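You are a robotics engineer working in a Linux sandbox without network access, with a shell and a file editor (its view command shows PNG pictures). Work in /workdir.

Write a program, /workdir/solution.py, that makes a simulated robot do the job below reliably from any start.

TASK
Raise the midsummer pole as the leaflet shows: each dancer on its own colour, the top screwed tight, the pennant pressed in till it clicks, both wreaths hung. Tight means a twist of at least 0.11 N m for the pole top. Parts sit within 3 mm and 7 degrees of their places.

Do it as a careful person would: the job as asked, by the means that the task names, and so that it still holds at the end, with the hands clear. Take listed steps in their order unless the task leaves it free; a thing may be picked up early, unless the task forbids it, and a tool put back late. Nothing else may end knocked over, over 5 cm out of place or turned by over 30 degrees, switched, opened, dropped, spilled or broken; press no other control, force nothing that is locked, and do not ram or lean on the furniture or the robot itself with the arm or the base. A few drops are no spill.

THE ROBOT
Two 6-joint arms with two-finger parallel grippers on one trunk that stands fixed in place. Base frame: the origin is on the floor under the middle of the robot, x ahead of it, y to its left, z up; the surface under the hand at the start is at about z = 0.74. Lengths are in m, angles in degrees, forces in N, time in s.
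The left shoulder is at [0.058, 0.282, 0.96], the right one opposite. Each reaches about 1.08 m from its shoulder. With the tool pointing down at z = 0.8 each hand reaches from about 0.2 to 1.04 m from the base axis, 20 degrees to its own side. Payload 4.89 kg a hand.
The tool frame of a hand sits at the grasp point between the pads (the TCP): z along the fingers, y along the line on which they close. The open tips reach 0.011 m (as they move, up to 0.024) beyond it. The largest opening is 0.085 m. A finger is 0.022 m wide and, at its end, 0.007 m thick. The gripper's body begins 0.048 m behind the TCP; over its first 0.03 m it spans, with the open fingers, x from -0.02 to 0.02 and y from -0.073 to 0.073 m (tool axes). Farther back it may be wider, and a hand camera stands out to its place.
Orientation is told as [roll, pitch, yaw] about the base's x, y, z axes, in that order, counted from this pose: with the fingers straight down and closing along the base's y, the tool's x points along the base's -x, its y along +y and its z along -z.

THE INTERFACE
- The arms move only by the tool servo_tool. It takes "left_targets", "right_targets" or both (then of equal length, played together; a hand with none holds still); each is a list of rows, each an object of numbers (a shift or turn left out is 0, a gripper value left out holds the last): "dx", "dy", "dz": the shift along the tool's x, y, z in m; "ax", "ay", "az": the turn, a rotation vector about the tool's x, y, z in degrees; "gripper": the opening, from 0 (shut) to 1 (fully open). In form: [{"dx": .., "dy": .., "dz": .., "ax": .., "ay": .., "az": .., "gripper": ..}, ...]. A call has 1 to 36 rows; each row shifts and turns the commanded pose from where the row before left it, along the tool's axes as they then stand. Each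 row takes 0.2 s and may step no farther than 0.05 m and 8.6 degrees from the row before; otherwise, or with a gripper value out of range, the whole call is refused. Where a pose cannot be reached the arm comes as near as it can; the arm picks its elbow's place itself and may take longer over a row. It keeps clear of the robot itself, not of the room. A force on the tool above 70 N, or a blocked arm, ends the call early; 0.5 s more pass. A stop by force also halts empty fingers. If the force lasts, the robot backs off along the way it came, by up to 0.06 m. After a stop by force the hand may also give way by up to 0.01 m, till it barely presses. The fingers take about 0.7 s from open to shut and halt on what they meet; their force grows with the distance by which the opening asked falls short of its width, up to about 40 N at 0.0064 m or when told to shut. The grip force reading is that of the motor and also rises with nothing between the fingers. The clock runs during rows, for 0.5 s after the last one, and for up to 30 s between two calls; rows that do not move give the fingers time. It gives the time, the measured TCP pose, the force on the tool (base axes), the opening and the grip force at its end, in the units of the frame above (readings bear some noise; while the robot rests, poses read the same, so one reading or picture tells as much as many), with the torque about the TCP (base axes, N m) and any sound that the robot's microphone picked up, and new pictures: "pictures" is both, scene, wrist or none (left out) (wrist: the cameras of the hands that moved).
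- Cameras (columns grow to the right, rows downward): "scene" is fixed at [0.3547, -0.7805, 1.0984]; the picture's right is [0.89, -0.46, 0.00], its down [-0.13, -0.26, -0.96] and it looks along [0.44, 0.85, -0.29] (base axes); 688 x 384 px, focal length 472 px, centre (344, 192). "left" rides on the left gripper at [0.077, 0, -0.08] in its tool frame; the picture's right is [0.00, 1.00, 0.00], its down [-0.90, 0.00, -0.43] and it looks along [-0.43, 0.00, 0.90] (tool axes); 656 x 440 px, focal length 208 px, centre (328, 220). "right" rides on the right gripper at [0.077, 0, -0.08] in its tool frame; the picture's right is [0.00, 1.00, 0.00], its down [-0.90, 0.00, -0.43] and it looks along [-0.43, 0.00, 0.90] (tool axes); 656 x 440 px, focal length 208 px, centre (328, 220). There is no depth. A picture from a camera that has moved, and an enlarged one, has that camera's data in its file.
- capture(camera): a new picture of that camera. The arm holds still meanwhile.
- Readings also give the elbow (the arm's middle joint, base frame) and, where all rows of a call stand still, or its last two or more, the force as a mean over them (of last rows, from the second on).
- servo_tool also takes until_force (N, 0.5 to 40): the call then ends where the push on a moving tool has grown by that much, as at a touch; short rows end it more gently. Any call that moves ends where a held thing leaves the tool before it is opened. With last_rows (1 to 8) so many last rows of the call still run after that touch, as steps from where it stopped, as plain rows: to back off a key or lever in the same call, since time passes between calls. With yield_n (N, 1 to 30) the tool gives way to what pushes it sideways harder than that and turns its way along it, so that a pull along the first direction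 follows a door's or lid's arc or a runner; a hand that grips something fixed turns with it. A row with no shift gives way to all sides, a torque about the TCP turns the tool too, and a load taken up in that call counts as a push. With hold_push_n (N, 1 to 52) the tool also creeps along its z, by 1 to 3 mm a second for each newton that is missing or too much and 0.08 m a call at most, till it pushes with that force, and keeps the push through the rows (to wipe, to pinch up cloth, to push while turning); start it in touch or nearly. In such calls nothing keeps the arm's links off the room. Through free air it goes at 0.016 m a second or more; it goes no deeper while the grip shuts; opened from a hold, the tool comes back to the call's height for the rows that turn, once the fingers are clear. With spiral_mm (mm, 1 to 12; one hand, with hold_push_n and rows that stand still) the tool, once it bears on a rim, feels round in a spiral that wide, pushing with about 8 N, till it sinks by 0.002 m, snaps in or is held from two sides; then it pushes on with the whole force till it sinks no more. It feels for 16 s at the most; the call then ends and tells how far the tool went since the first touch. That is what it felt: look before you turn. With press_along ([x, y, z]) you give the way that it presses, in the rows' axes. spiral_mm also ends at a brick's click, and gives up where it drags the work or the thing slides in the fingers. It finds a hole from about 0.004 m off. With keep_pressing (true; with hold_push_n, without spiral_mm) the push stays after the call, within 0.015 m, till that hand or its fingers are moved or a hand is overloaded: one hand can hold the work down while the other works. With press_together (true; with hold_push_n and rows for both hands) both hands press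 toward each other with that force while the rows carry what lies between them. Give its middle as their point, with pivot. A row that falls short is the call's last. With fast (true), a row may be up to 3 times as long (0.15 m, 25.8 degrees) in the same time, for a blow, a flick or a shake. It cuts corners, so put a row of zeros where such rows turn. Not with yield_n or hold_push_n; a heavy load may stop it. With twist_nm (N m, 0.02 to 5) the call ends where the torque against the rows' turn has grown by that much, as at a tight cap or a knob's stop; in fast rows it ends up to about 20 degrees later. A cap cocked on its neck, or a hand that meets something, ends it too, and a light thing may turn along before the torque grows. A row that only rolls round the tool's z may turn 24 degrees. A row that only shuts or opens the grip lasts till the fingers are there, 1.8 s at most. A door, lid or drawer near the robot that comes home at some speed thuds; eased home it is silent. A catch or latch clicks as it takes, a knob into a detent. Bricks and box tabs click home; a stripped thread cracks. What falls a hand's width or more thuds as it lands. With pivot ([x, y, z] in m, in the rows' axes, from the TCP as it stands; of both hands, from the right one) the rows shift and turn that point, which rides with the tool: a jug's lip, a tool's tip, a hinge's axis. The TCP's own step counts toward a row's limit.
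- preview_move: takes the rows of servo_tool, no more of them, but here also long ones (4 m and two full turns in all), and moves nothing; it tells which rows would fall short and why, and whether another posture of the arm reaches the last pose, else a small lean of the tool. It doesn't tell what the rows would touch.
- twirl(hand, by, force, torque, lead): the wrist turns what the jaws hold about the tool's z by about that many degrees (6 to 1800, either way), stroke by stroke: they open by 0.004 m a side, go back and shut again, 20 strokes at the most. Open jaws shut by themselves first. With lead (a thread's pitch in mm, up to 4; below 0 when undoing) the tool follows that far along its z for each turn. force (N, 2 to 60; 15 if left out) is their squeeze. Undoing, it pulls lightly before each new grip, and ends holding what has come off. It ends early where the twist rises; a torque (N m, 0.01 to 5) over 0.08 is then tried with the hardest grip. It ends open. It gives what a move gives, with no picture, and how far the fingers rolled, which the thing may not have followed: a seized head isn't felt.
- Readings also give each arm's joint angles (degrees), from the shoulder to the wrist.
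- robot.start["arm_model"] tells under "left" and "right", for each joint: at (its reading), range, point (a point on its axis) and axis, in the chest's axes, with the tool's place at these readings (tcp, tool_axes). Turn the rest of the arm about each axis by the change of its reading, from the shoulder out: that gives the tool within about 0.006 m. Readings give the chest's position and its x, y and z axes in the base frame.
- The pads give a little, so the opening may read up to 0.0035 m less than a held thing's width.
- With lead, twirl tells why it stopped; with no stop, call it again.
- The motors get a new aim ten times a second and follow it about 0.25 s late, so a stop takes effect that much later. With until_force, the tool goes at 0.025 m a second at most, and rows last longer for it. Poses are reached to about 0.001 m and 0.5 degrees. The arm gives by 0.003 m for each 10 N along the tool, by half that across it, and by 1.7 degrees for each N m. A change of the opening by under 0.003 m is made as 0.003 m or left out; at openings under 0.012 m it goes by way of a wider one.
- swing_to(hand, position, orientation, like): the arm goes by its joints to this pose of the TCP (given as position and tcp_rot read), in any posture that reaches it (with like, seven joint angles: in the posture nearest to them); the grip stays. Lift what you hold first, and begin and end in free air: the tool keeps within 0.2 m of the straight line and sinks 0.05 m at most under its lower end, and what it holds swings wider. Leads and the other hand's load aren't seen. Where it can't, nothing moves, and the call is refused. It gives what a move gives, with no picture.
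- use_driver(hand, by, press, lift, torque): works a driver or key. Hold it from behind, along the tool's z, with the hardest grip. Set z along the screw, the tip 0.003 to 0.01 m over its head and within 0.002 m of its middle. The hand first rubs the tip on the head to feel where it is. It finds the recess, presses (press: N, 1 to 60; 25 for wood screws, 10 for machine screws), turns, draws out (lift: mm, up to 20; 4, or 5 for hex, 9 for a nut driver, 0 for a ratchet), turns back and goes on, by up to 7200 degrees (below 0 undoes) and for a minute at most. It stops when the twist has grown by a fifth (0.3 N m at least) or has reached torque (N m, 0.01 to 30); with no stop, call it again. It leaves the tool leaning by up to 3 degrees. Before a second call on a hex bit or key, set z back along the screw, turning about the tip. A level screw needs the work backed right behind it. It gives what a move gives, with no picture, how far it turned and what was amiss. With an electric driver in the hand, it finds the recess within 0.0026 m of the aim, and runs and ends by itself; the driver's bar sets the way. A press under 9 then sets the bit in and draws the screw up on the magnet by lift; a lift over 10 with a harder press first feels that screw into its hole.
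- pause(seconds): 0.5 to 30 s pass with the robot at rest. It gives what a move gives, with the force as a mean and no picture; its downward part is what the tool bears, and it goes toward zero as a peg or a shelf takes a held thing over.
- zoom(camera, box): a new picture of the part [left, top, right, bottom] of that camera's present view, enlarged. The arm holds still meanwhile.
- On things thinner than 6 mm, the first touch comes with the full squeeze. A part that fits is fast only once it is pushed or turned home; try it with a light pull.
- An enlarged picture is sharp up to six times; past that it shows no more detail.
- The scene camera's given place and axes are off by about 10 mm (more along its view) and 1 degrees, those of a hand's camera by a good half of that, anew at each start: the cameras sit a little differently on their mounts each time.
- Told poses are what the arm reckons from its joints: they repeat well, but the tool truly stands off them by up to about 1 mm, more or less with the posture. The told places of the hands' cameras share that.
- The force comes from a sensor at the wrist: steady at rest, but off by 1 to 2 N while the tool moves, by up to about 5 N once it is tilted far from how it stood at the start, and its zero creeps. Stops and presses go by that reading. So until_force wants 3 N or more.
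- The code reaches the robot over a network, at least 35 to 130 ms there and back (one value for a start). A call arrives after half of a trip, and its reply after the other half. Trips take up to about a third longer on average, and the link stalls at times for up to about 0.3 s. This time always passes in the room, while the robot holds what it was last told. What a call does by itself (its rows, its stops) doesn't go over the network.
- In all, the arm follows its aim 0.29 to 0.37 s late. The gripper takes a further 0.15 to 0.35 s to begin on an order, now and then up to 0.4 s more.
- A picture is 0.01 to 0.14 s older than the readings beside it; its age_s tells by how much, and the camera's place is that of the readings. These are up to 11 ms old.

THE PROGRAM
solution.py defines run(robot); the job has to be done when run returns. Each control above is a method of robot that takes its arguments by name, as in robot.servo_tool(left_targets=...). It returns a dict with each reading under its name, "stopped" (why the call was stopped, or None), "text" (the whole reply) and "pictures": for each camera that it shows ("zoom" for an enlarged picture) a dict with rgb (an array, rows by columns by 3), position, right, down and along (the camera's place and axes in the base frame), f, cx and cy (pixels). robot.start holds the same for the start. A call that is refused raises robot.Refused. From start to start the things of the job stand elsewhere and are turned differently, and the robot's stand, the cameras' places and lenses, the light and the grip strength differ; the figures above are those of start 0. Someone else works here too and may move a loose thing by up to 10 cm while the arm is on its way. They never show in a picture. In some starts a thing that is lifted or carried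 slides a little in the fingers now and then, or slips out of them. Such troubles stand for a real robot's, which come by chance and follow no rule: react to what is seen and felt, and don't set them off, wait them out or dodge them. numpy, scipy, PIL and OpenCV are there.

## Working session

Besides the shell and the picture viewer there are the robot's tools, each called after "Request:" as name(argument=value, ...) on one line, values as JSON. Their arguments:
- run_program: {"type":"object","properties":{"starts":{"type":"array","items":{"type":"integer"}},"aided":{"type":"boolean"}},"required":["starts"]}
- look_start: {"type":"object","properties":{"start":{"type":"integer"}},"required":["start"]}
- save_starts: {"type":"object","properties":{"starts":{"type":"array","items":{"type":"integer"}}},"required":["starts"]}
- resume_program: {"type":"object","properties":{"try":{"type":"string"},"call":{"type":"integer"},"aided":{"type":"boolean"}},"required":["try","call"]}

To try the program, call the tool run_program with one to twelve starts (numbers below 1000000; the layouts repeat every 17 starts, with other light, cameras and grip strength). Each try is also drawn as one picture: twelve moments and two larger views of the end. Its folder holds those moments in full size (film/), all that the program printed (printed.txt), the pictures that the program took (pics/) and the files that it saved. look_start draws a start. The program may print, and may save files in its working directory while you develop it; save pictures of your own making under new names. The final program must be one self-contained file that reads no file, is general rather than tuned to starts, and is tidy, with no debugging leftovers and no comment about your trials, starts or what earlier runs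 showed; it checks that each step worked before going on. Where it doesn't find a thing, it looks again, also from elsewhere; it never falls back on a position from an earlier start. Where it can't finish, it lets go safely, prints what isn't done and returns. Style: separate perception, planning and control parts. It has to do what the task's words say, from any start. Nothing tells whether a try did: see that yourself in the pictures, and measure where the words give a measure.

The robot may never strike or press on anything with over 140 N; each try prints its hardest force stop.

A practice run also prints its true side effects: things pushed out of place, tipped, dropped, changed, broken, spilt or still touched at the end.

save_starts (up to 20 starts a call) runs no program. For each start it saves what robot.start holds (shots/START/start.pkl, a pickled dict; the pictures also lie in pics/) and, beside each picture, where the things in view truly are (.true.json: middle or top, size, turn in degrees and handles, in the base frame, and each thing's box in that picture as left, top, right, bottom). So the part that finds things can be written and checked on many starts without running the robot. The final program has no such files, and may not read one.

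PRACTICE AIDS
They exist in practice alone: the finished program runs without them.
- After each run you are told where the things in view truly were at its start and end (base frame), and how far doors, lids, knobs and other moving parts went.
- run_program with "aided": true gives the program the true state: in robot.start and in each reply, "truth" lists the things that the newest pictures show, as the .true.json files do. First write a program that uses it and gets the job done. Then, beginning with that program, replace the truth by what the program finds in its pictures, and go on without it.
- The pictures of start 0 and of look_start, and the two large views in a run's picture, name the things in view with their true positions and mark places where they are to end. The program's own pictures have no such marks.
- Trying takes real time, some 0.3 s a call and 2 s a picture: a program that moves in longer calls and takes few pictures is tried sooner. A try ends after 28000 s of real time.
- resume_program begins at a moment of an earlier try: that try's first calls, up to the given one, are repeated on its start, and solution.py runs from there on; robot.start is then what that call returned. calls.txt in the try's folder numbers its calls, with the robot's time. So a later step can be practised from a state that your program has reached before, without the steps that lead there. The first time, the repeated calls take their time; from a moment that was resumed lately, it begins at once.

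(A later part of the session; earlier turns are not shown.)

```bash
cd /workdir && cat src/d2_sight.py src/f_control.py dev_tail.py
```

```text
# =============================================================================
# PERCEPTION: the hand cameras' mounts, and where the things are
# =============================================================================
SEARCH_ORDER = [*FIXTURES, "foot", *list(DANCERS)[:-1], "crossbar", *WREATHS, "pole", "pennant", "top", "white dancer"]
COARSE, FINE = (0.012, 0.006, 0.003, 0.0015, 0.0008, 0.0005), (0.003, 0.0015, 0.0008, 0.0005)

# How far a pose may be off: three shifts and three turns.
ON_LEVEL = (0.005, 0.005, 0.0001, 0.2, 0.2, 6)      # lying on the table (base axes)
KEYED = (0.002, 0.002, 0.0001, 0.7, 0.7, 0.02)      # standing in a square hole (base axes)
IN_SEAT = (0.002, 0.002, 0.0001, 0.7, 0.7, 2)       # fitted (base axes)
ANYHOW = (0.006, 0.006, 0.006, 8, 8, 8)
FIRM = (0.0015, 0.001, 0.0003, 1, 0.3, 3)           # held as it was taken (tool axes)
SLID = (0.006, 0.001, 0.006, 1, 12, 1)              # moved between the pads (tool axes)


def merit_of(found):
    return np.nan_to_num(found.score) + found.support if found else 0.0


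def screened(views, scene, *left_out):
    """The views, told which of the known things may stand in the way."""
    for view in views:
        view.screens = view.in_hand + scene.others(*left_out)
    return views


def fit_part(views, name, frame, spread, reaches=COARSE[1:], axes=np.eye(3), pivot=None):
    """Fits a part's pose; a round one keeps its spin, whichever way its pattern faces."""
    part = PARTS[name]
    spin = 40.0 * (len(part.looks) > 1 or name == "pole" and abs(frame[2, 2]) < 0.5)
    found = max((fit(views, part.model, frame @ look, spread, reaches, axes, pivot, spin) for look in part.looks),
                key=merit_of)
    found.frame = part.nearest(frame, found.frame)
    return found


def region(low, high):
    return lambda points: ((points[:, :2] > low) & (points[:, :2] < high)).all(axis=1)


def around(place, distance):
    return region(place[:2] - distance, place[:2] + distance)


def find(views, scene, name, allowed, fallen=False, height=0.0):
    """Seeks a thing that lies about, within the allowed region and so high over the table. Gives its Fit, or None."""
    part, large = PARTS[name], name in FIXTURES
    rests = [shifted(rest, (scene.table + height) * Z) for rest in part.laid + part.fallen * fallen]
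    entries = search(views, part.model, rests, part.key, allowed, 0.007 if large else 0.003)
    if large and name != "rack":
        return Fit(entries[0][1], 1.0, entries[0][0]) if entries and entries[0][0] > 0.35 else None
    fits = [fit_part(views, name, frame, ON_LEVEL, COARSE[1:4]) for score, frame in entries[:5] if score > 0.25]
    best = max(fits, key=merit_of, default=None)
    if merit_of(best) < 0.7:
        return None
    if name == "pole" and best.frame[2, 2] > 0.9 and "rack" in scene.frames:
        place = np.r_[apply(best.frame, part.model.centre)[:2], rests[0][2, 3]]
        best = fit_part(views, name, pose(place, scene.frames["rack"][:3, :3]), KEYED, COARSE[1:4])
    best.frame = part.squared(best.frame)
    return best


def find_anywhere(views, scene, name, fallen):
    """Seeks a thing all over the table; and, if it may have fallen, on the foot too."""
    views, far = screened(views, scene), (1.3, 0.85) if name in FIXTURES else (1.1, 0.7)
    found = find(views, scene, name, region((0.6, -0.55), far), fallen)
    if fallen and name in ORDER and "foot" in scene.frames and merit_of(found) < 1.4:
        on_foot = find(views, scene, name, around(scene.frames["foot"][:3, 3], 0.08), fallen, FOOT_TOP)
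        return on_foot if merit_of(on_foot) > max(merit_of(found), 1.0) else found
    return found


def find_seated(views, scene, name):
    """The part's Fit if the views show it in its place, else None."""
    seat = scene.seats(name)[0][0]
    if not resemblance(screened(views, scene, name), PARTS[name].model, seat) > 0.25:
        return None
    found = fit_part(views, name, seat, KEYED if name == "pole" else IN_SEAT)
    return found if found.score > 0.6 and found.support > 0.4 and gap(found.frame, seat)[0] < 0.005 else None


def looks_gone(views, scene, name):
    """Whether the views show plainly that a thing is not where it is believed to be."""
    part = PARTS[name]
    views = screened(views, scene, name)
    if not resemblance(views, part.model, scene.frames[name]) < 0.4:
        return False
    found = fit_part(views, name, scene.frames[name], ON_LEVEL, COARSE[1:4])
    return merit_of(found) < 0.55 or gap(found.frame, scene.frames[name])[0] > 0.006


def calibrate(sightings, foot):
    """A camera's mount and the foot's pose, from pairs of a tool pose and the foot's pose as that camera saw it.

    Also gives the largest miss that is left."""
    def solved(x):
        return CAMERA @ pose(x[:3] * MM, turn(x[3:6])), pose(foot[:3, 3] + x[6:9] * MM, turn(Z, x[9]) @ foot[:3, :3])

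    def misses(x):
        mount, frame = solved(x)
        errors = [inverse(frame) @ tool @ mount @ seen for tool, seen in sightings]
        return np.array([np.r_[apply(error, FOOT_TOP * Z) - FOOT_TOP * Z, turn_vector(error[:3, :3])]
                         for error in errors])

    def weighed(x):
        return np.r_[(misses(x) / np.repeat([0.0004, 0.15], 3)).ravel(), x[:6] / np.repeat([8, 0.8], 3), x[8] / 3]

    x = least_squares(weighed, np.zeros(10), loss="soft_l1").x
    return (*solved(x), np.linalg.norm(misses(x)[:, :3], axis=1).max())


def pose_in_hand(view, name, frame, touch):
    """Fits a held part, which may have slid or swung about the point where the pads touch it."""
    axes, pivot = view.tool[:3, :3], apply(frame, touch)
    view.gloom, view.screens = 2.0, view.in_hand[:1]
    firm = fit_part([view], name, frame, FIRM[:5] + (0.1 if name == "pole" else FIRM[5],), FINE, axes, pivot)
    if firm.support > 0.8:
        return firm
    slides = [(0, 0), *itertools.product((0, -0.007, 0.007), (-0.004, 0.004, 0.011, 0.018)), (0.014, 0), (-0.014, 0)]
    swings = {"pole": (0, 5, -5, 12, -12), "pennant": (0,)}.get(name, (0, 14, -14))
    guesses = [shifted(turned(firm.frame, turn(axes[:, 1], swing), pivot), axes @ (x, 0, z))
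               for (x, z), swing in itertools.product(slides, swings)]
    rough = [fit([view], PARTS[name].model, guess, SLID, (0.005, 0.003, 0.0015), axes, pivot) for guess in guesses]
    rough = sorted(rough, key=lambda found: -found.support)[:5]
    slid = max((fit_part([view], name, found.frame, SLID, FINE, axes, pivot) for found in rough), key=merit_of)
    return slid if min(slid.support - firm.support, merit_of(slid) - merit_of(firm)) > 0.08 else firm


def facing_of(view, frame):
    """The heading in which a standing dancer looks; None if neither of its eyes is in sight."""
    toward, angles = heading(view.eye - frame[:3, 3]), np.arange(-78, 79)
    band = [frame[:3, 3] + 0.0088 * level(toward + angle) + 0.043 * Z for angle in angles]
    bright = shade_of(view.colours(view.project(band)[0], 1))[:, 2]
    dip = np.maximum(np.minimum(bright[:-24], bright[24:]) - bright[12:-12] - 0.3, 0)
    marks, count = ndimage.label(dip)
    eyes = [np.average(angles[12:-12], weights=dip * (marks == mark)) for mark in range(1, count + 1)
            if dip[marks == mark].sum() > 0.6]
    if len(eyes) == 2 and abs(eyes[1] - eyes[0] - EYES_APART) < 8:
        return toward + np.mean(eyes)
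    return toward + eyes[0] + np.sign(eyes[0]) * EYES_APART / 2 if len(eyes) == 1 and abs(eyes[0]) > 15 else None


class Eye:
    """A hand's camera."""

    def __init__(self, robot, hand):
        self.robot, self.hand = robot, hand
        self.mount, self.calibrated = CAMERA, False
        picture = robot.capture(camera=hand.side)["pictures"][hand.side]
        self.table_colour, self.lens = None, View(picture, CAMERA, (1, 1, 1))

    def view(self, box=None):
        """A new picture: the whole, or the box (left, top, right, bottom) of it enlarged."""
        if box is None:
            picture = self.robot.capture(camera=self.hand.side)["pictures"][self.hand.side]
        else:
            picture = self.robot.zoom(camera=self.hand.side, box=[float(side) for side in box])["pictures"]["zoom"]
        if self.table_colour is None:
            self.table_colour = np.median(np.asarray(picture["rgb"])[100:380, 130:530, :3].reshape(-1, 3), axis=0)
        view = View(picture, self.hand.tool @ self.mount, self.table_colour)
        view.side, view.tool = self.hand.side, self.hand.tool
        view.in_hand = [(fingers_model(self.hand.opening), view.tool)]
        if self.hand.holds:
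            view.in_hand.append((PARTS[self.hand.holds].model, view.tool @ self.hand.held))
        return view

    def view_of(self, name, frame, margin=0.012):
        """A new picture, enlarged round a thing."""
        self.lens.camera = self.hand.tool @ self.mount
        pixels, depths = self.lens.project(apply(frame, PARTS[name].model.points))
        pad, size = margin * self.lens.f / max(depths.mean(), 0.05), self.lens.size
        low, high = np.clip([pixels.min(axis=0) - pad, pixels.max(axis=0) + pad], 0, size)
        half = size / 2 * max(((high - low) / size).max(), 1 / 6)
        middle = np.clip((low + high) / 2, half, size - half)
        view = self.view(None if half[0] > 0.47 * size[0] else np.r_[middle - half, middle + half])
        view.gloom = 0.0 if name == "foot" else 0.6
        return view


# =============================================================================
# CONTROL: moving and gripping
# =============================================================================
STRIDE, SWING = 0.04, 8.0       # the most that one row shifts and turns in free air


class Mishap(Exception):
    """A step did not go as it should."""


def eased(way, pace):
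    """Poses, one for each row, that follow a line of poses and start and stop gently."""
    steps = [max(moved / STRIDE, turning / SWING) / pace + 1e-9 for moved, turning in map(gap, way, way[1:])]
    marks = np.r_[0, np.cumsum(steps)]
    if marks[-1] < 0.05:
        return way[-1:]
    count = int(np.ceil(marks[-1])) + 3
    speeds = np.minimum(1, (np.minimum(np.arange(count), np.arange(count)[::-1]) + 0.5) / 3)
    along = np.interp(np.cumsum(speeds) / speeds.sum() * marks[-1], marks, np.arange(len(way)))
    indices = np.minimum(along.astype(int), len(way) - 2)
    return [between(way[index], way[index + 1], at - index) for index, at in zip(indices, along)]


class Hand:
    """An arm with its gripper."""

    def __init__(self, robot, side, readings):
        self.robot, self.side = robot, side
        self.readings = readings            # the robot's last reply, shared by both hands
        self.aim = self.tool                # the commanded pose
        self.holds, self.held = None, None  # the name of the lifted part, and its pose in the tool's frame
        self.way_out = None                 # while the fingers are round a thing: how wide to open, how far to back

    def read(self, name):
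        return np.array(self.readings[f"{self.side}_{name}"], float)

    @property
    def tool(self):
        rot = Rotation.from_euler("xyz", self.read("tcp_rot"), degrees=True).as_matrix()
        return pose(self.read("position"), rot @ DOWN)

    @property
    def opening(self):
        return float(self.read("opening"))

    @property
    def roll(self):
        """The last joint's angle, counted about the tool's z."""
        return -SIDES[self.side] * float(self.read("joint angles")[-1])

    def heard(self, *sounds):
        lines = [line for line in self.readings["text"].split("\n") if line.startswith("heard")]
        return any(sound in line for sound in sounds for line in lines)

    def send(self, rows, **options):
        """Plays the rows; tells whether the robot stopped before their end."""
        self.readings.update(self.robot.servo_tool(**{self.side + "_targets": rows}, **options))
        stopped = bool(self.readings["stopped"])
        if stopped and self.holds and not options:
            self.readings.update(self.robot.pause(seconds=1.5))
        if stopped or "hold_push_n" in options:
            self.aim = self.tool
        if self.holds and self.opening < 0.002:
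            name, self.holds, self.way_out = self.holds, None, None
            raise Mishap(f"the {name} slipped out of the fingers")
        return stopped

    def play(self, poses, **options):
        """Takes the tool through the poses, one in each row; tells whether it was stopped."""
        for first in range(0, len(poses), 36):
            rows = []
            for there in poses[first:first + 36]:
                step, self.aim = inverse(self.aim) @ there, there
                values = np.r_[step[:3, 3], turn_vector(step[:3, :3])]
                rows.append(dict(zip(("dx", "dy", "dz", "ax", "ay", "az"), map(float, values))))
            if self.send(rows, **options):
                return True
        return False

    def follow(self, legs, pace=1.0):
        """Moves through free air along legs, each a list of poses, and comes to rest."""
        poses = [self.aim]
        for leg in legs:
            poses += eased(poses[-1:] + leg, pace)
        goal = poses[-1]
        stopped = self.play(poses[1:] + [goal] * 2)
        distance, angle = gap(self.tool, goal)
        if stopped or distance > 0.008 or angle > 5:
            self.aim = self.tool
            raise Mishap(f"the {self.side} arm was held up")
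        if distance > 0.001 or angle > 0.8:
            self.aim = self.tool
            self.play([goal] * 2)

    def move(self, goal, pace=0.5):
        self.follow([[goal]], pace)

    def trim(self, goal):
        """Moves to a near pose, and takes out what the arm falls short of it."""
        self.move(goal, 0.25)
        for _ in range(3):
            distance, angle = gap(self.tool, goal)
            if 0.0004 < distance < 0.008 or 0.3 < angle < 5:
                self.play([goal @ inverse(self.tool) @ self.aim] * 2)

    def feel(self, shift, force, step=0.004):
        """Moves straight on till something pushes back with that force; tells whether it did."""
        count = int(norm(shift) / step) + 1
        poses = [shifted(self.aim, shift * (index + 1) / count) for index in range(count)]
        return self.play(poses, until_force=force)

    def rest(self):
        self.play([self.aim] * 2)

    def pressing(self, way, force):
        return dict(hold_push_n=force, press_along=[float(value) for value in way @ self.aim[:3, :3]])

    def spiral(self, way):
        """Feels round for the hole on whose rim the held part bears."""
        self.play([self.aim] * 2, spiral_mm=3.5, **self.pressing(way, 8))

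    def waggle(self, way, centre, angle):
        """Turns the held part about its way in, pressing lightly, so that a square tenon may find its hole."""
        self.play([turned(self.aim, turn(way, angle * share), centre) for share in (0, 0, 1 / 3, 2 / 3, 1, 1, 1)],
                  **self.pressing(way, 5))

    def open(self, width):
        self.holds = None
        self.send([{"gripper": min(width / OPEN, 1.0)}])

    def shut(self):
        self.send([{"gripper": 0.0}])

    def let_go(self):
        """Opens the fingers, and draws them back from what they are round."""
        (width, back), self.way_out = self.way_out, None
        self.open(width)
        self.move(backed(self.aim, back), 0.3)

    def roll_by(self, angle, step, **options):
        """Rolls the tool about its z; tells whether it was stopped."""
        count = int(abs(angle) / step) + 1
        poses = [self.aim @ pose(rot=turn(Z, angle * (index + 1) / count)) for index in range(count)]
        return self.play(poses, **options)


# ---- development only
import pickle as _pickle, time as _time, traceback as _tb, os as _os
_T = []; _LOG = []; _DEPTH = [0]; _NOW = [0.0]; _LAST = [None]
def _note(*a): _T.append('%4d %6.1f ' % (len(_LOG), _NOW[0]) + '  ' * _DEPTH[0] + ' '.join(str(x) for x in a))
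def _v(v, k=1, d=1): return '[' + ' '.join('%.*f' % (d, x * k) for x in np.ravel(v)) + ']'
def _show(a):
    if isinstance(a, str): return a
    if isinstance(a, np.integer): return str(a)
    if isinstance(a, Hand): return a.side
    if isinstance(a, Carry): return 'carry(%.1f %s w%.0f c%.1f tilt%.0f sp%.0f goal%s)' % (a.cost, a.side, a.grip.width * 1e3, a.grip.cost, angle_between(a.grip.tool[:3, 2], -Z), a.spare * 1e3, _v(a.goal[:3, 3], 1e3, 0))
    if isinstance(a, np.ndarray) and a.shape == (4, 4): return _v(a[:3, 3], 1e3)
    if isinstance(a, np.ndarray) and a.shape == (3,): return _v(a, 1e3)
    if isinstance(a, (int, float, bool, np.bool_)): return '%.4g' % a
    return ''
class _Rec:
    def __init__(self, robot):
        self._r = robot; self.start = robot.start; self.Refused = robot.Refused; _LOG.append(('start', {}, robot.start))
    def __getattr__(self, name):
        def call(**k):
            out = getattr(self._r, name)(**k)
            slim = dict(out); slim['pictures'] = {c: {q: w for q, w in p.items() if q != 'rgb'} for c, p in out.get('pictures', {}).items()}
            _LOG.append((name, k, slim)); _NOW[0] = out.get('time', _NOW[0])
            odd = [l[:200] for l in out['text'].split('\n') if name == 'servo_tool' and l and not l.startswith(('left_', 'right_', 'time', 'chest', 'left joints', 'right joints', 'stops so', 'hardest'))]
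            odd = [l for l in odd if 'as much as was asked' not in l]
            if odd: _note('!!', odd)
            return out
        return call
def _wrap(cls, name, after=None):
    f = getattr(cls, name)
    def g(self, *a, **k):
        if not after: _note(name, *[_show(x) for x in a])
        _DEPTH[0] += 1
        try: out = f(self, *a, **k)
        except Mishap as e:
            if not getattr(e, 'said', 0): _note('MISHAP', e); e.said = 1; _SAID.append('%d:%s' % (len(_LOG), e))
            raise
        finally: _DEPTH[0] -= 1
        if after: _note(name, *[_show(x) for x in a], '->', _show(out), after(self, a, out))
        return out
    setattr(cls, name, g)
_SAID = []
def _hs(h, a, out): return 'at%s F%s M%s w%.1f' % (_v(h.tool[:3, 3], 1e3), _v(h.read('wrist_force')), _v(h.read('moment'), 1, 2), h.opening * 1e3)
for _n, _f in list(vars(Job).items()):
    if callable(_f) and _n not in ('__init__', 'seating', 'left_to_do', 'advance', 'bring_foot', 'carry_out', 'reach_in', 'note_seated', 'feel_in', 'look_at', 'look_at_parent', 'look_at_foot', 'look_in_hand', 'travel', 'look_at_face', 'pushed_away'): _wrap(Job, _n)
_wrap(Job, 'travel', lambda s, a, o: 'lean %.0f roll %.0f' % (angle_between(a[0].tool[:3, 2], -Z), a[0].roll))
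for _n in ('look_at_face', 'pushed_away'): _wrap(Job, _n, lambda s, a, o: '')
for _n in ('feel', 'shut', 'rest', 'spiral', 'waggle'): _wrap(Hand, _n, _hs)
_wrap(Hand, 'roll_by', lambda h, a, o: 'roll %.0f ' % h.roll + _hs(h, a, o))
_wrap(Hand, 'trim', lambda h, a, o: 'err%s %.1f' % (_v(h.tool[:3, 3] - a[0][:3, 3], 1e3), gap(h.tool, a[0])[1]))
_FITS = []
def _fitnote(tag, name, frame, r, ax=np.eye(3)):
    _note('~', tag, name, 'sup %.2f sc %.2f' % (r.support, r.score), 'at', _v(r.frame[:3, 3], 1e3), 'd', _v((r.frame[:3, 3] - frame[:3, 3]) @ ax, 1e3), _v(turn_vector(r.frame[:3, :3] @ frame[:3, :3].T) @ ax))
_fit_part, _find, _calibrate, _pih = fit_part, find, calibrate, pose_in_hand; _QUIET = [0]
def fit_part(views, name, frame, spread, reaches=COARSE[1:], axes=np.eye(3), pivot=None):
    r = _fit_part(views, name, frame, spread, reaches, axes, pivot)
    if not _QUIET[0]:
        _fitnote({KEYED: 'keyed', ON_LEVEL: 'level', IN_SEAT: 'seat', SLID: 'slid', ANYHOW: 'any'}.get(tuple(spread), 'firm'), name, frame, r, axes)
        if len(views) == 1: _FITS.append(dict(call=len(_LOG) - 1, name=name, frame=frame, out=r.frame, camera=views[0].camera, tool=views[0].tool, spread=tuple(spread), axes=axes, pivot=pivot, sup=r.support, score=r.score,
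            screens=[(next((n for n, p in PARTS.items() if p.model is m), None), f) for m, f in views[0].screens]))
    return r
def find(views, scene, name, *a, **k):
    _QUIET[0] += 1
    try: r = _find(views, scene, name, *a, **k)
    finally: _QUIET[0] -= 1
    if len(views) > 1 or not r: _note('~ find', name, r and 'sup %.2f sc %.2f at %s yaw %.0f zz %.2f' % (r.support, r.score, _v(apply(r.frame, PARTS[name].model.centre), 1e3), heading(r.frame[:3, 0]), r.frame[2, 2]))
    return r
def pose_in_hand(view, name, frame, touch):
    _QUIET[0] += 1
    try: r = _pih(view, name, frame, touch)
    finally: _QUIET[0] -= 1
    _fitnote('hand', name, frame, r, view.tool[:3, :3])
    _FITS.append(dict(call=len(_LOG) - 1, name=name, frame=frame, out=r.frame, spread=FIRM, axes=view.tool[:3, :3], pivot=apply(frame, touch), screens=[]))
    return r
def calibrate(s, foot):
    m, f, miss = _calibrate(s, foot); d = inverse(CAMERA) @ m
    _note('~ mount', _v(d[:3, 3], 1e3, 2), _v(turn_vector(d[:3, :3]), 1, 2), 'foot', _v(f[:3, 3], 1e3), 'n', len(s), 'miss %.2f' % (miss * 1e3))
    return m, f, miss
_run = run; _JOBS = []; _init = Job.__init__
def _keep(self, robot): _JOBS.append(self); _init(self, robot)
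Job.__init__ = _keep
def run(robot):
    t0 = _time.process_time()
    try: _run(_Rec(robot))
    except Exception: _note(_tb.format_exc()); print(_tb.format_exc()[-500:])
    finally:
        if _SAID: print('at', [x.split(':')[0] for x in _SAID])
        print('sim %.0f cpu %.0f calls %d' % (_NOW[0], _time.process_time() - t0, len(_LOG)))
        open('trace.txt', 'w').write('\n'.join(_T) + '\n')
        _pickle.dump(dict(log=_LOG, fits=_FITS, colours={s: e.table_colour for s, e in _JOBS[-1].eyes.items()}, mounts={s: e.mount for s, e in _JOBS[-1].eyes.items()}, frames=_JOBS[-1].scene.frames), open('log.pkl', 'wb'))
MOST_MISHAPS = 3
```

```bash
cd /workdir && cat runs/018_start25/trace.txt | cut -c1-190 | head -90; ls runs/018_start25 runs/018_start25/pics | head -60
```

```text
   3    0.0 empty_hands
   3    0.0 take_stock
   3    0.0   survey 
   5    6.8     travel right [700.0 -330.0 1100.0] ->  lean 16 roll -4
   8   10.6     travel right [700.0 -70.0 1100.0] ->  lean 16 roll 19
  12   18.6     travel left [700.0 190.0 1100.0] ->  lean 16 roll -9
  15   22.6     travel left [700.0 470.0 1100.0] ->  lean 16 roll 18
  17   22.6   seek   
  17   22.6     ~ find leaflet sup 1.00 sc 0.62 at [1169.9 49.3 874.1] yaw -100 zz 1.00
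  17   22.6     ~ find foot sup 0.27 sc 0.87 at [733.4 -10.1 756.1] yaw -20 zz 1.00
  17   22.6   calibrate left
  18   37.3     travel left [702.6 57.0 990.4]  ->  lean 17 roll -118
  19   37.3     ~ firm foot sup 1.00 sc 0.98 at [734.9 -9.3 752.5] d [-2.5 -2.2 12.5] [-0.2 0.0 0.0]
  20   43.6     travel left [552.4 172.6 1018.5]  ->  lean 44 roll -59
  21   43.6     ~ firm foot sup 0.84 sc 0.98 at [728.2 -7.9 752.3] d [-6.8 5.6 12.3] [-0.2 -0.6 2.0]
  22   50.3     travel left [769.2 -8.6 978.9]  ->  lean 8 roll -23
  23   50.3     ~ firm foot sup 1.00 sc 0.98 at [728.3 -9.6 751.9] d [2.1 -0.8 11.9] [-0.7 0.2 1.2]
  24   56.7     travel left [696.2 184.8 1015.6]  ->  lean 34 roll 29
  25   56.7     ~ firm foot sup 0.85 sc 0.98 at [727.3 -3.2 751.5] d [-1.5 8.4 11.5] [-0.9 -0.2 1.2]
  26   63.6     travel left [548.1 60.8 1015.6]  ->  lean 34 roll 50
  27   63.6     ~ firm foot sup 0.83 sc 0.98 at [723.6 -2.8 744.3] d [-3.7 1.9 4.3] [0.0 0.6 -0.2]
  28   69.9     travel left [703.1 -41.7 997.3]  ->  lean 10 roll 84
  29   69.9     ~ firm foot sup 1.00 sc 0.99 at [729.9 -2.5 750.6] d [-1.0 1.8 10.6] [-0.2 0.9 -0.1]
  30   76.7     travel left [441.4 -62.5 1006.7]  ->  lean 52 roll 83
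  31   76.7     ~ firm foot sup 0.84 sc 0.98 at [724.1 -2.6 743.4] d [-3.5 -0.2 3.4] [0.4 0.8 0.2]
  31   76.7     ~ mount [-0.95 2.30 10.42] [0.29 0.70 -0.05] foot [732.3 -7.1 742.0] n 7 miss 4.57
  31   76.7     MISHAP the pictures of the foot do not agree
  31   76.7 empty_hands
  31   76.7 take_stock
  31   76.7   survey 
  33   87.1     travel right [700.0 -330.0 1100.0] ->  lean 16 roll -4
  36   91.0     travel right [700.0 -70.0 1100.0] ->  lean 16 roll 19
  41  100.2     travel left [700.0 190.0 1100.0] ->  lean 16 roll -9
  44  104.2     travel left [700.0 470.0 1100.0] ->  lean 16 roll 18
  46  104.2   seek   
  46  104.2     ~ find leaflet sup 1.00 sc 0.65 at [1168.9 54.5 874.1] yaw -100 zz 1.00
  46  104.2     ~ find foot sup 0.29 sc 0.87 at [734.2 -10.4 756.1] yaw -20 zz 1.00
  46  104.2   calibrate left
  47  118.0     travel left [703.4 56.7 990.4]  ->  lean 17 roll -118
  48  118.0     ~ firm foot sup 1.00 sc 0.98 at [735.0 -8.9 752.6] d [-1.7 -2.5 12.6] [0.0 -0.0 -0.5]
  49  124.4     travel left [553.2 172.2 1018.5]  ->  lean 43 roll -59
  50  124.4     ~ firm foot sup 0.83 sc 0.98 at [727.9 -8.4 752.0] d [-6.9 5.3 12.0] [-0.2 -0.6 1.9]
  51  131.2     travel left [770.0 -8.9 978.9]  ->  lean 8 roll -23
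  52  131.2     ~ firm foot sup 1.00 sc 0.98 at [728.0 -9.7 751.9] d [1.0 -2.8 11.9] [-0.7 0.3 3.2]
  53  137.5     travel left [696.9 184.5 1015.6]  ->  lean 34 roll 28
  54  137.5     ~ firm foot sup 0.85 sc 0.98 at [727.8 -3.2 751.7] d [-1.5 8.5 11.7] [-0.9 -0.3 1.2]
  55  144.4     travel left [548.8 60.5 1015.6]  ->  lean 34 roll 50
  56  144.4     ~ firm foot sup 0.83 sc 0.98 at [723.8 -3.0 744.6] d [-3.9 1.9 4.6] [-0.1 0.6 -0.2]
  57  150.6     travel left [703.9 -42.0 997.3]  ->  lean 10 roll 83
  58  150.6     ~ firm foot sup 1.00 sc 0.98 at [730.3 -2.5 750.6] d [-1.5 -1.3 10.6] [-0.3 0.9 0.1]
  59  157.0     travel left [442.2 -62.9 1006.7]  ->  lean 52 roll 84
  60  157.0     ~ firm foot sup 0.85 sc 0.98 at [724.1 -2.0 743.5] d [-3.5 -0.2 3.5] [0.5 0.8 0.3]
  60  157.0     ~ mount [-1.03 2.26 10.44] [0.27 0.73 -0.04] foot [732.4 -7.0 741.8] n 7 miss 4.33
  60  157.0     MISHAP the pictures of the foot do not agree
  60  157.0 empty_hands
  60  157.0 take_stock
  60  157.0   survey 
  64  169.4     travel right [700.0 -330.0 1100.0] ->  lean 16 roll -4
  68  174.4     travel right [700.0 -70.0 1100.0] ->  lean 16 roll 19
  74  184.6     travel left [700.0 190.0 1100.0] ->  lean 16 roll -9
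  77  188.6     travel left [700.0 470.0 1100.0] ->  lean 16 roll 18
  79  188.6   seek   
  79  188.6     ~ find leaflet sup 1.00 sc 0.66 at [1164.1 55.5 874.1] yaw -100 zz 1.00
  79  188.6     ~ find foot sup 0.27 sc 0.87 at [733.9 -10.3 756.1] yaw -20 zz 1.00
  79  188.6   calibrate left
  80  204.1     travel left [703.1 56.8 990.4]  ->  lean 17 roll -118
  81  204.1     ~ firm foot sup 1.00 sc 0.98 at [735.0 -9.1 752.3] d [2.0 -0.1 12.3] [-0.1 -0.1 1.2]
  82  210.8     travel left [552.9 172.3 1018.5]  ->  lean 44 roll -59
  83  210.8     ~ firm foot sup 0.83 sc 0.98 at [727.7 -8.2 751.9] d [-6.8 5.3 11.9] [-0.3 -0.5 2.3]
  85  218.5     travel left [769.7 -8.8 978.9]  ->  lean 8 roll -23
  86  218.5     ~ firm foot sup 1.00 sc 0.98 at [728.7 -9.3 751.7] d [2.0 -0.8 11.7] [-0.7 0.2 1.2]
  87  224.8     travel left [696.7 184.6 1015.6]  ->  lean 34 roll 29
  88  224.8     ~ firm foot sup 0.85 sc 0.98 at [727.5 -3.2 751.9] d [-4.6 7.2 11.9] [-0.9 -0.2 -0.4]
  90  232.7     travel left [548.6 60.6 1015.6]  ->  lean 34 roll 50
  91  232.7     ~ firm foot sup 0.83 sc 0.98 at [723.6 -3.1 744.2] d [-3.6 1.8 4.2] [-0.0 0.6 -0.2]
  93  240.0     travel left [703.7 -41.9 997.3]  ->  lean 10 roll 84
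  94  240.0     ~ firm foot sup 1.00 sc 0.99 at [730.1 -2.1 750.4] d [-2.7 0.6 10.4] [-0.2 1.0 -0.3]
  96  247.8     travel left [441.9 -62.8 1006.7]  ->  lean 52 roll 84
  97  247.8     ~ firm foot sup 0.86 sc 0.98 at [724.5 -3.3 743.4] d [-3.4 -0.2 3.4] [0.4 0.8 0.3]
  97  247.8     ~ mount [-0.93 2.25 10.71] [0.30 0.66 0.01] foot [732.5 -7.2 741.6] n 7 miss 4.46
  97  247.8     MISHAP the pictures of the foot do not agree
  97  247.8 empty_hands
  99  256.0 travel left [550.0 420.0 1120.0] ->  lean 10 roll 17
runs/018_start25:
calls.txt
film
film.png
log.pkl
pics
printed.txt
solution.py
trace.txt

runs/018_start25/pics:
000_left.json
000_left.png
000_right.json
000_right.png
000_scene.json
000_scene.png
001_left.json
001_left.png
002_right.json
002_right.png
006_zoom.json
006_zoom.png
007_right.json
007_right.png
009_zoom.json
009_zoom.png
010_right.json
010_right.png
014_zoom.json
014_zoom.png
015_left.json
015_left.png
018_zoom.json
018_zoom.png
019_left.json
019_left.png
022_zoom.json
022_zoom.png
025_zoom.json
025_zoom.png
028_zoom.json
028_zoom.png
031_zoom.json
031_zoom.png
034_zoom.json
034_zoom.png
037_zoom.json
037_zoom.png
040_zoom.json
040_zoom.png
044_zoom.json
044_zoom.png
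045_right.json
045_right.png
048_zoom.json
048_zoom.png
049_right.json
049_right.png
054_zoom.json
```

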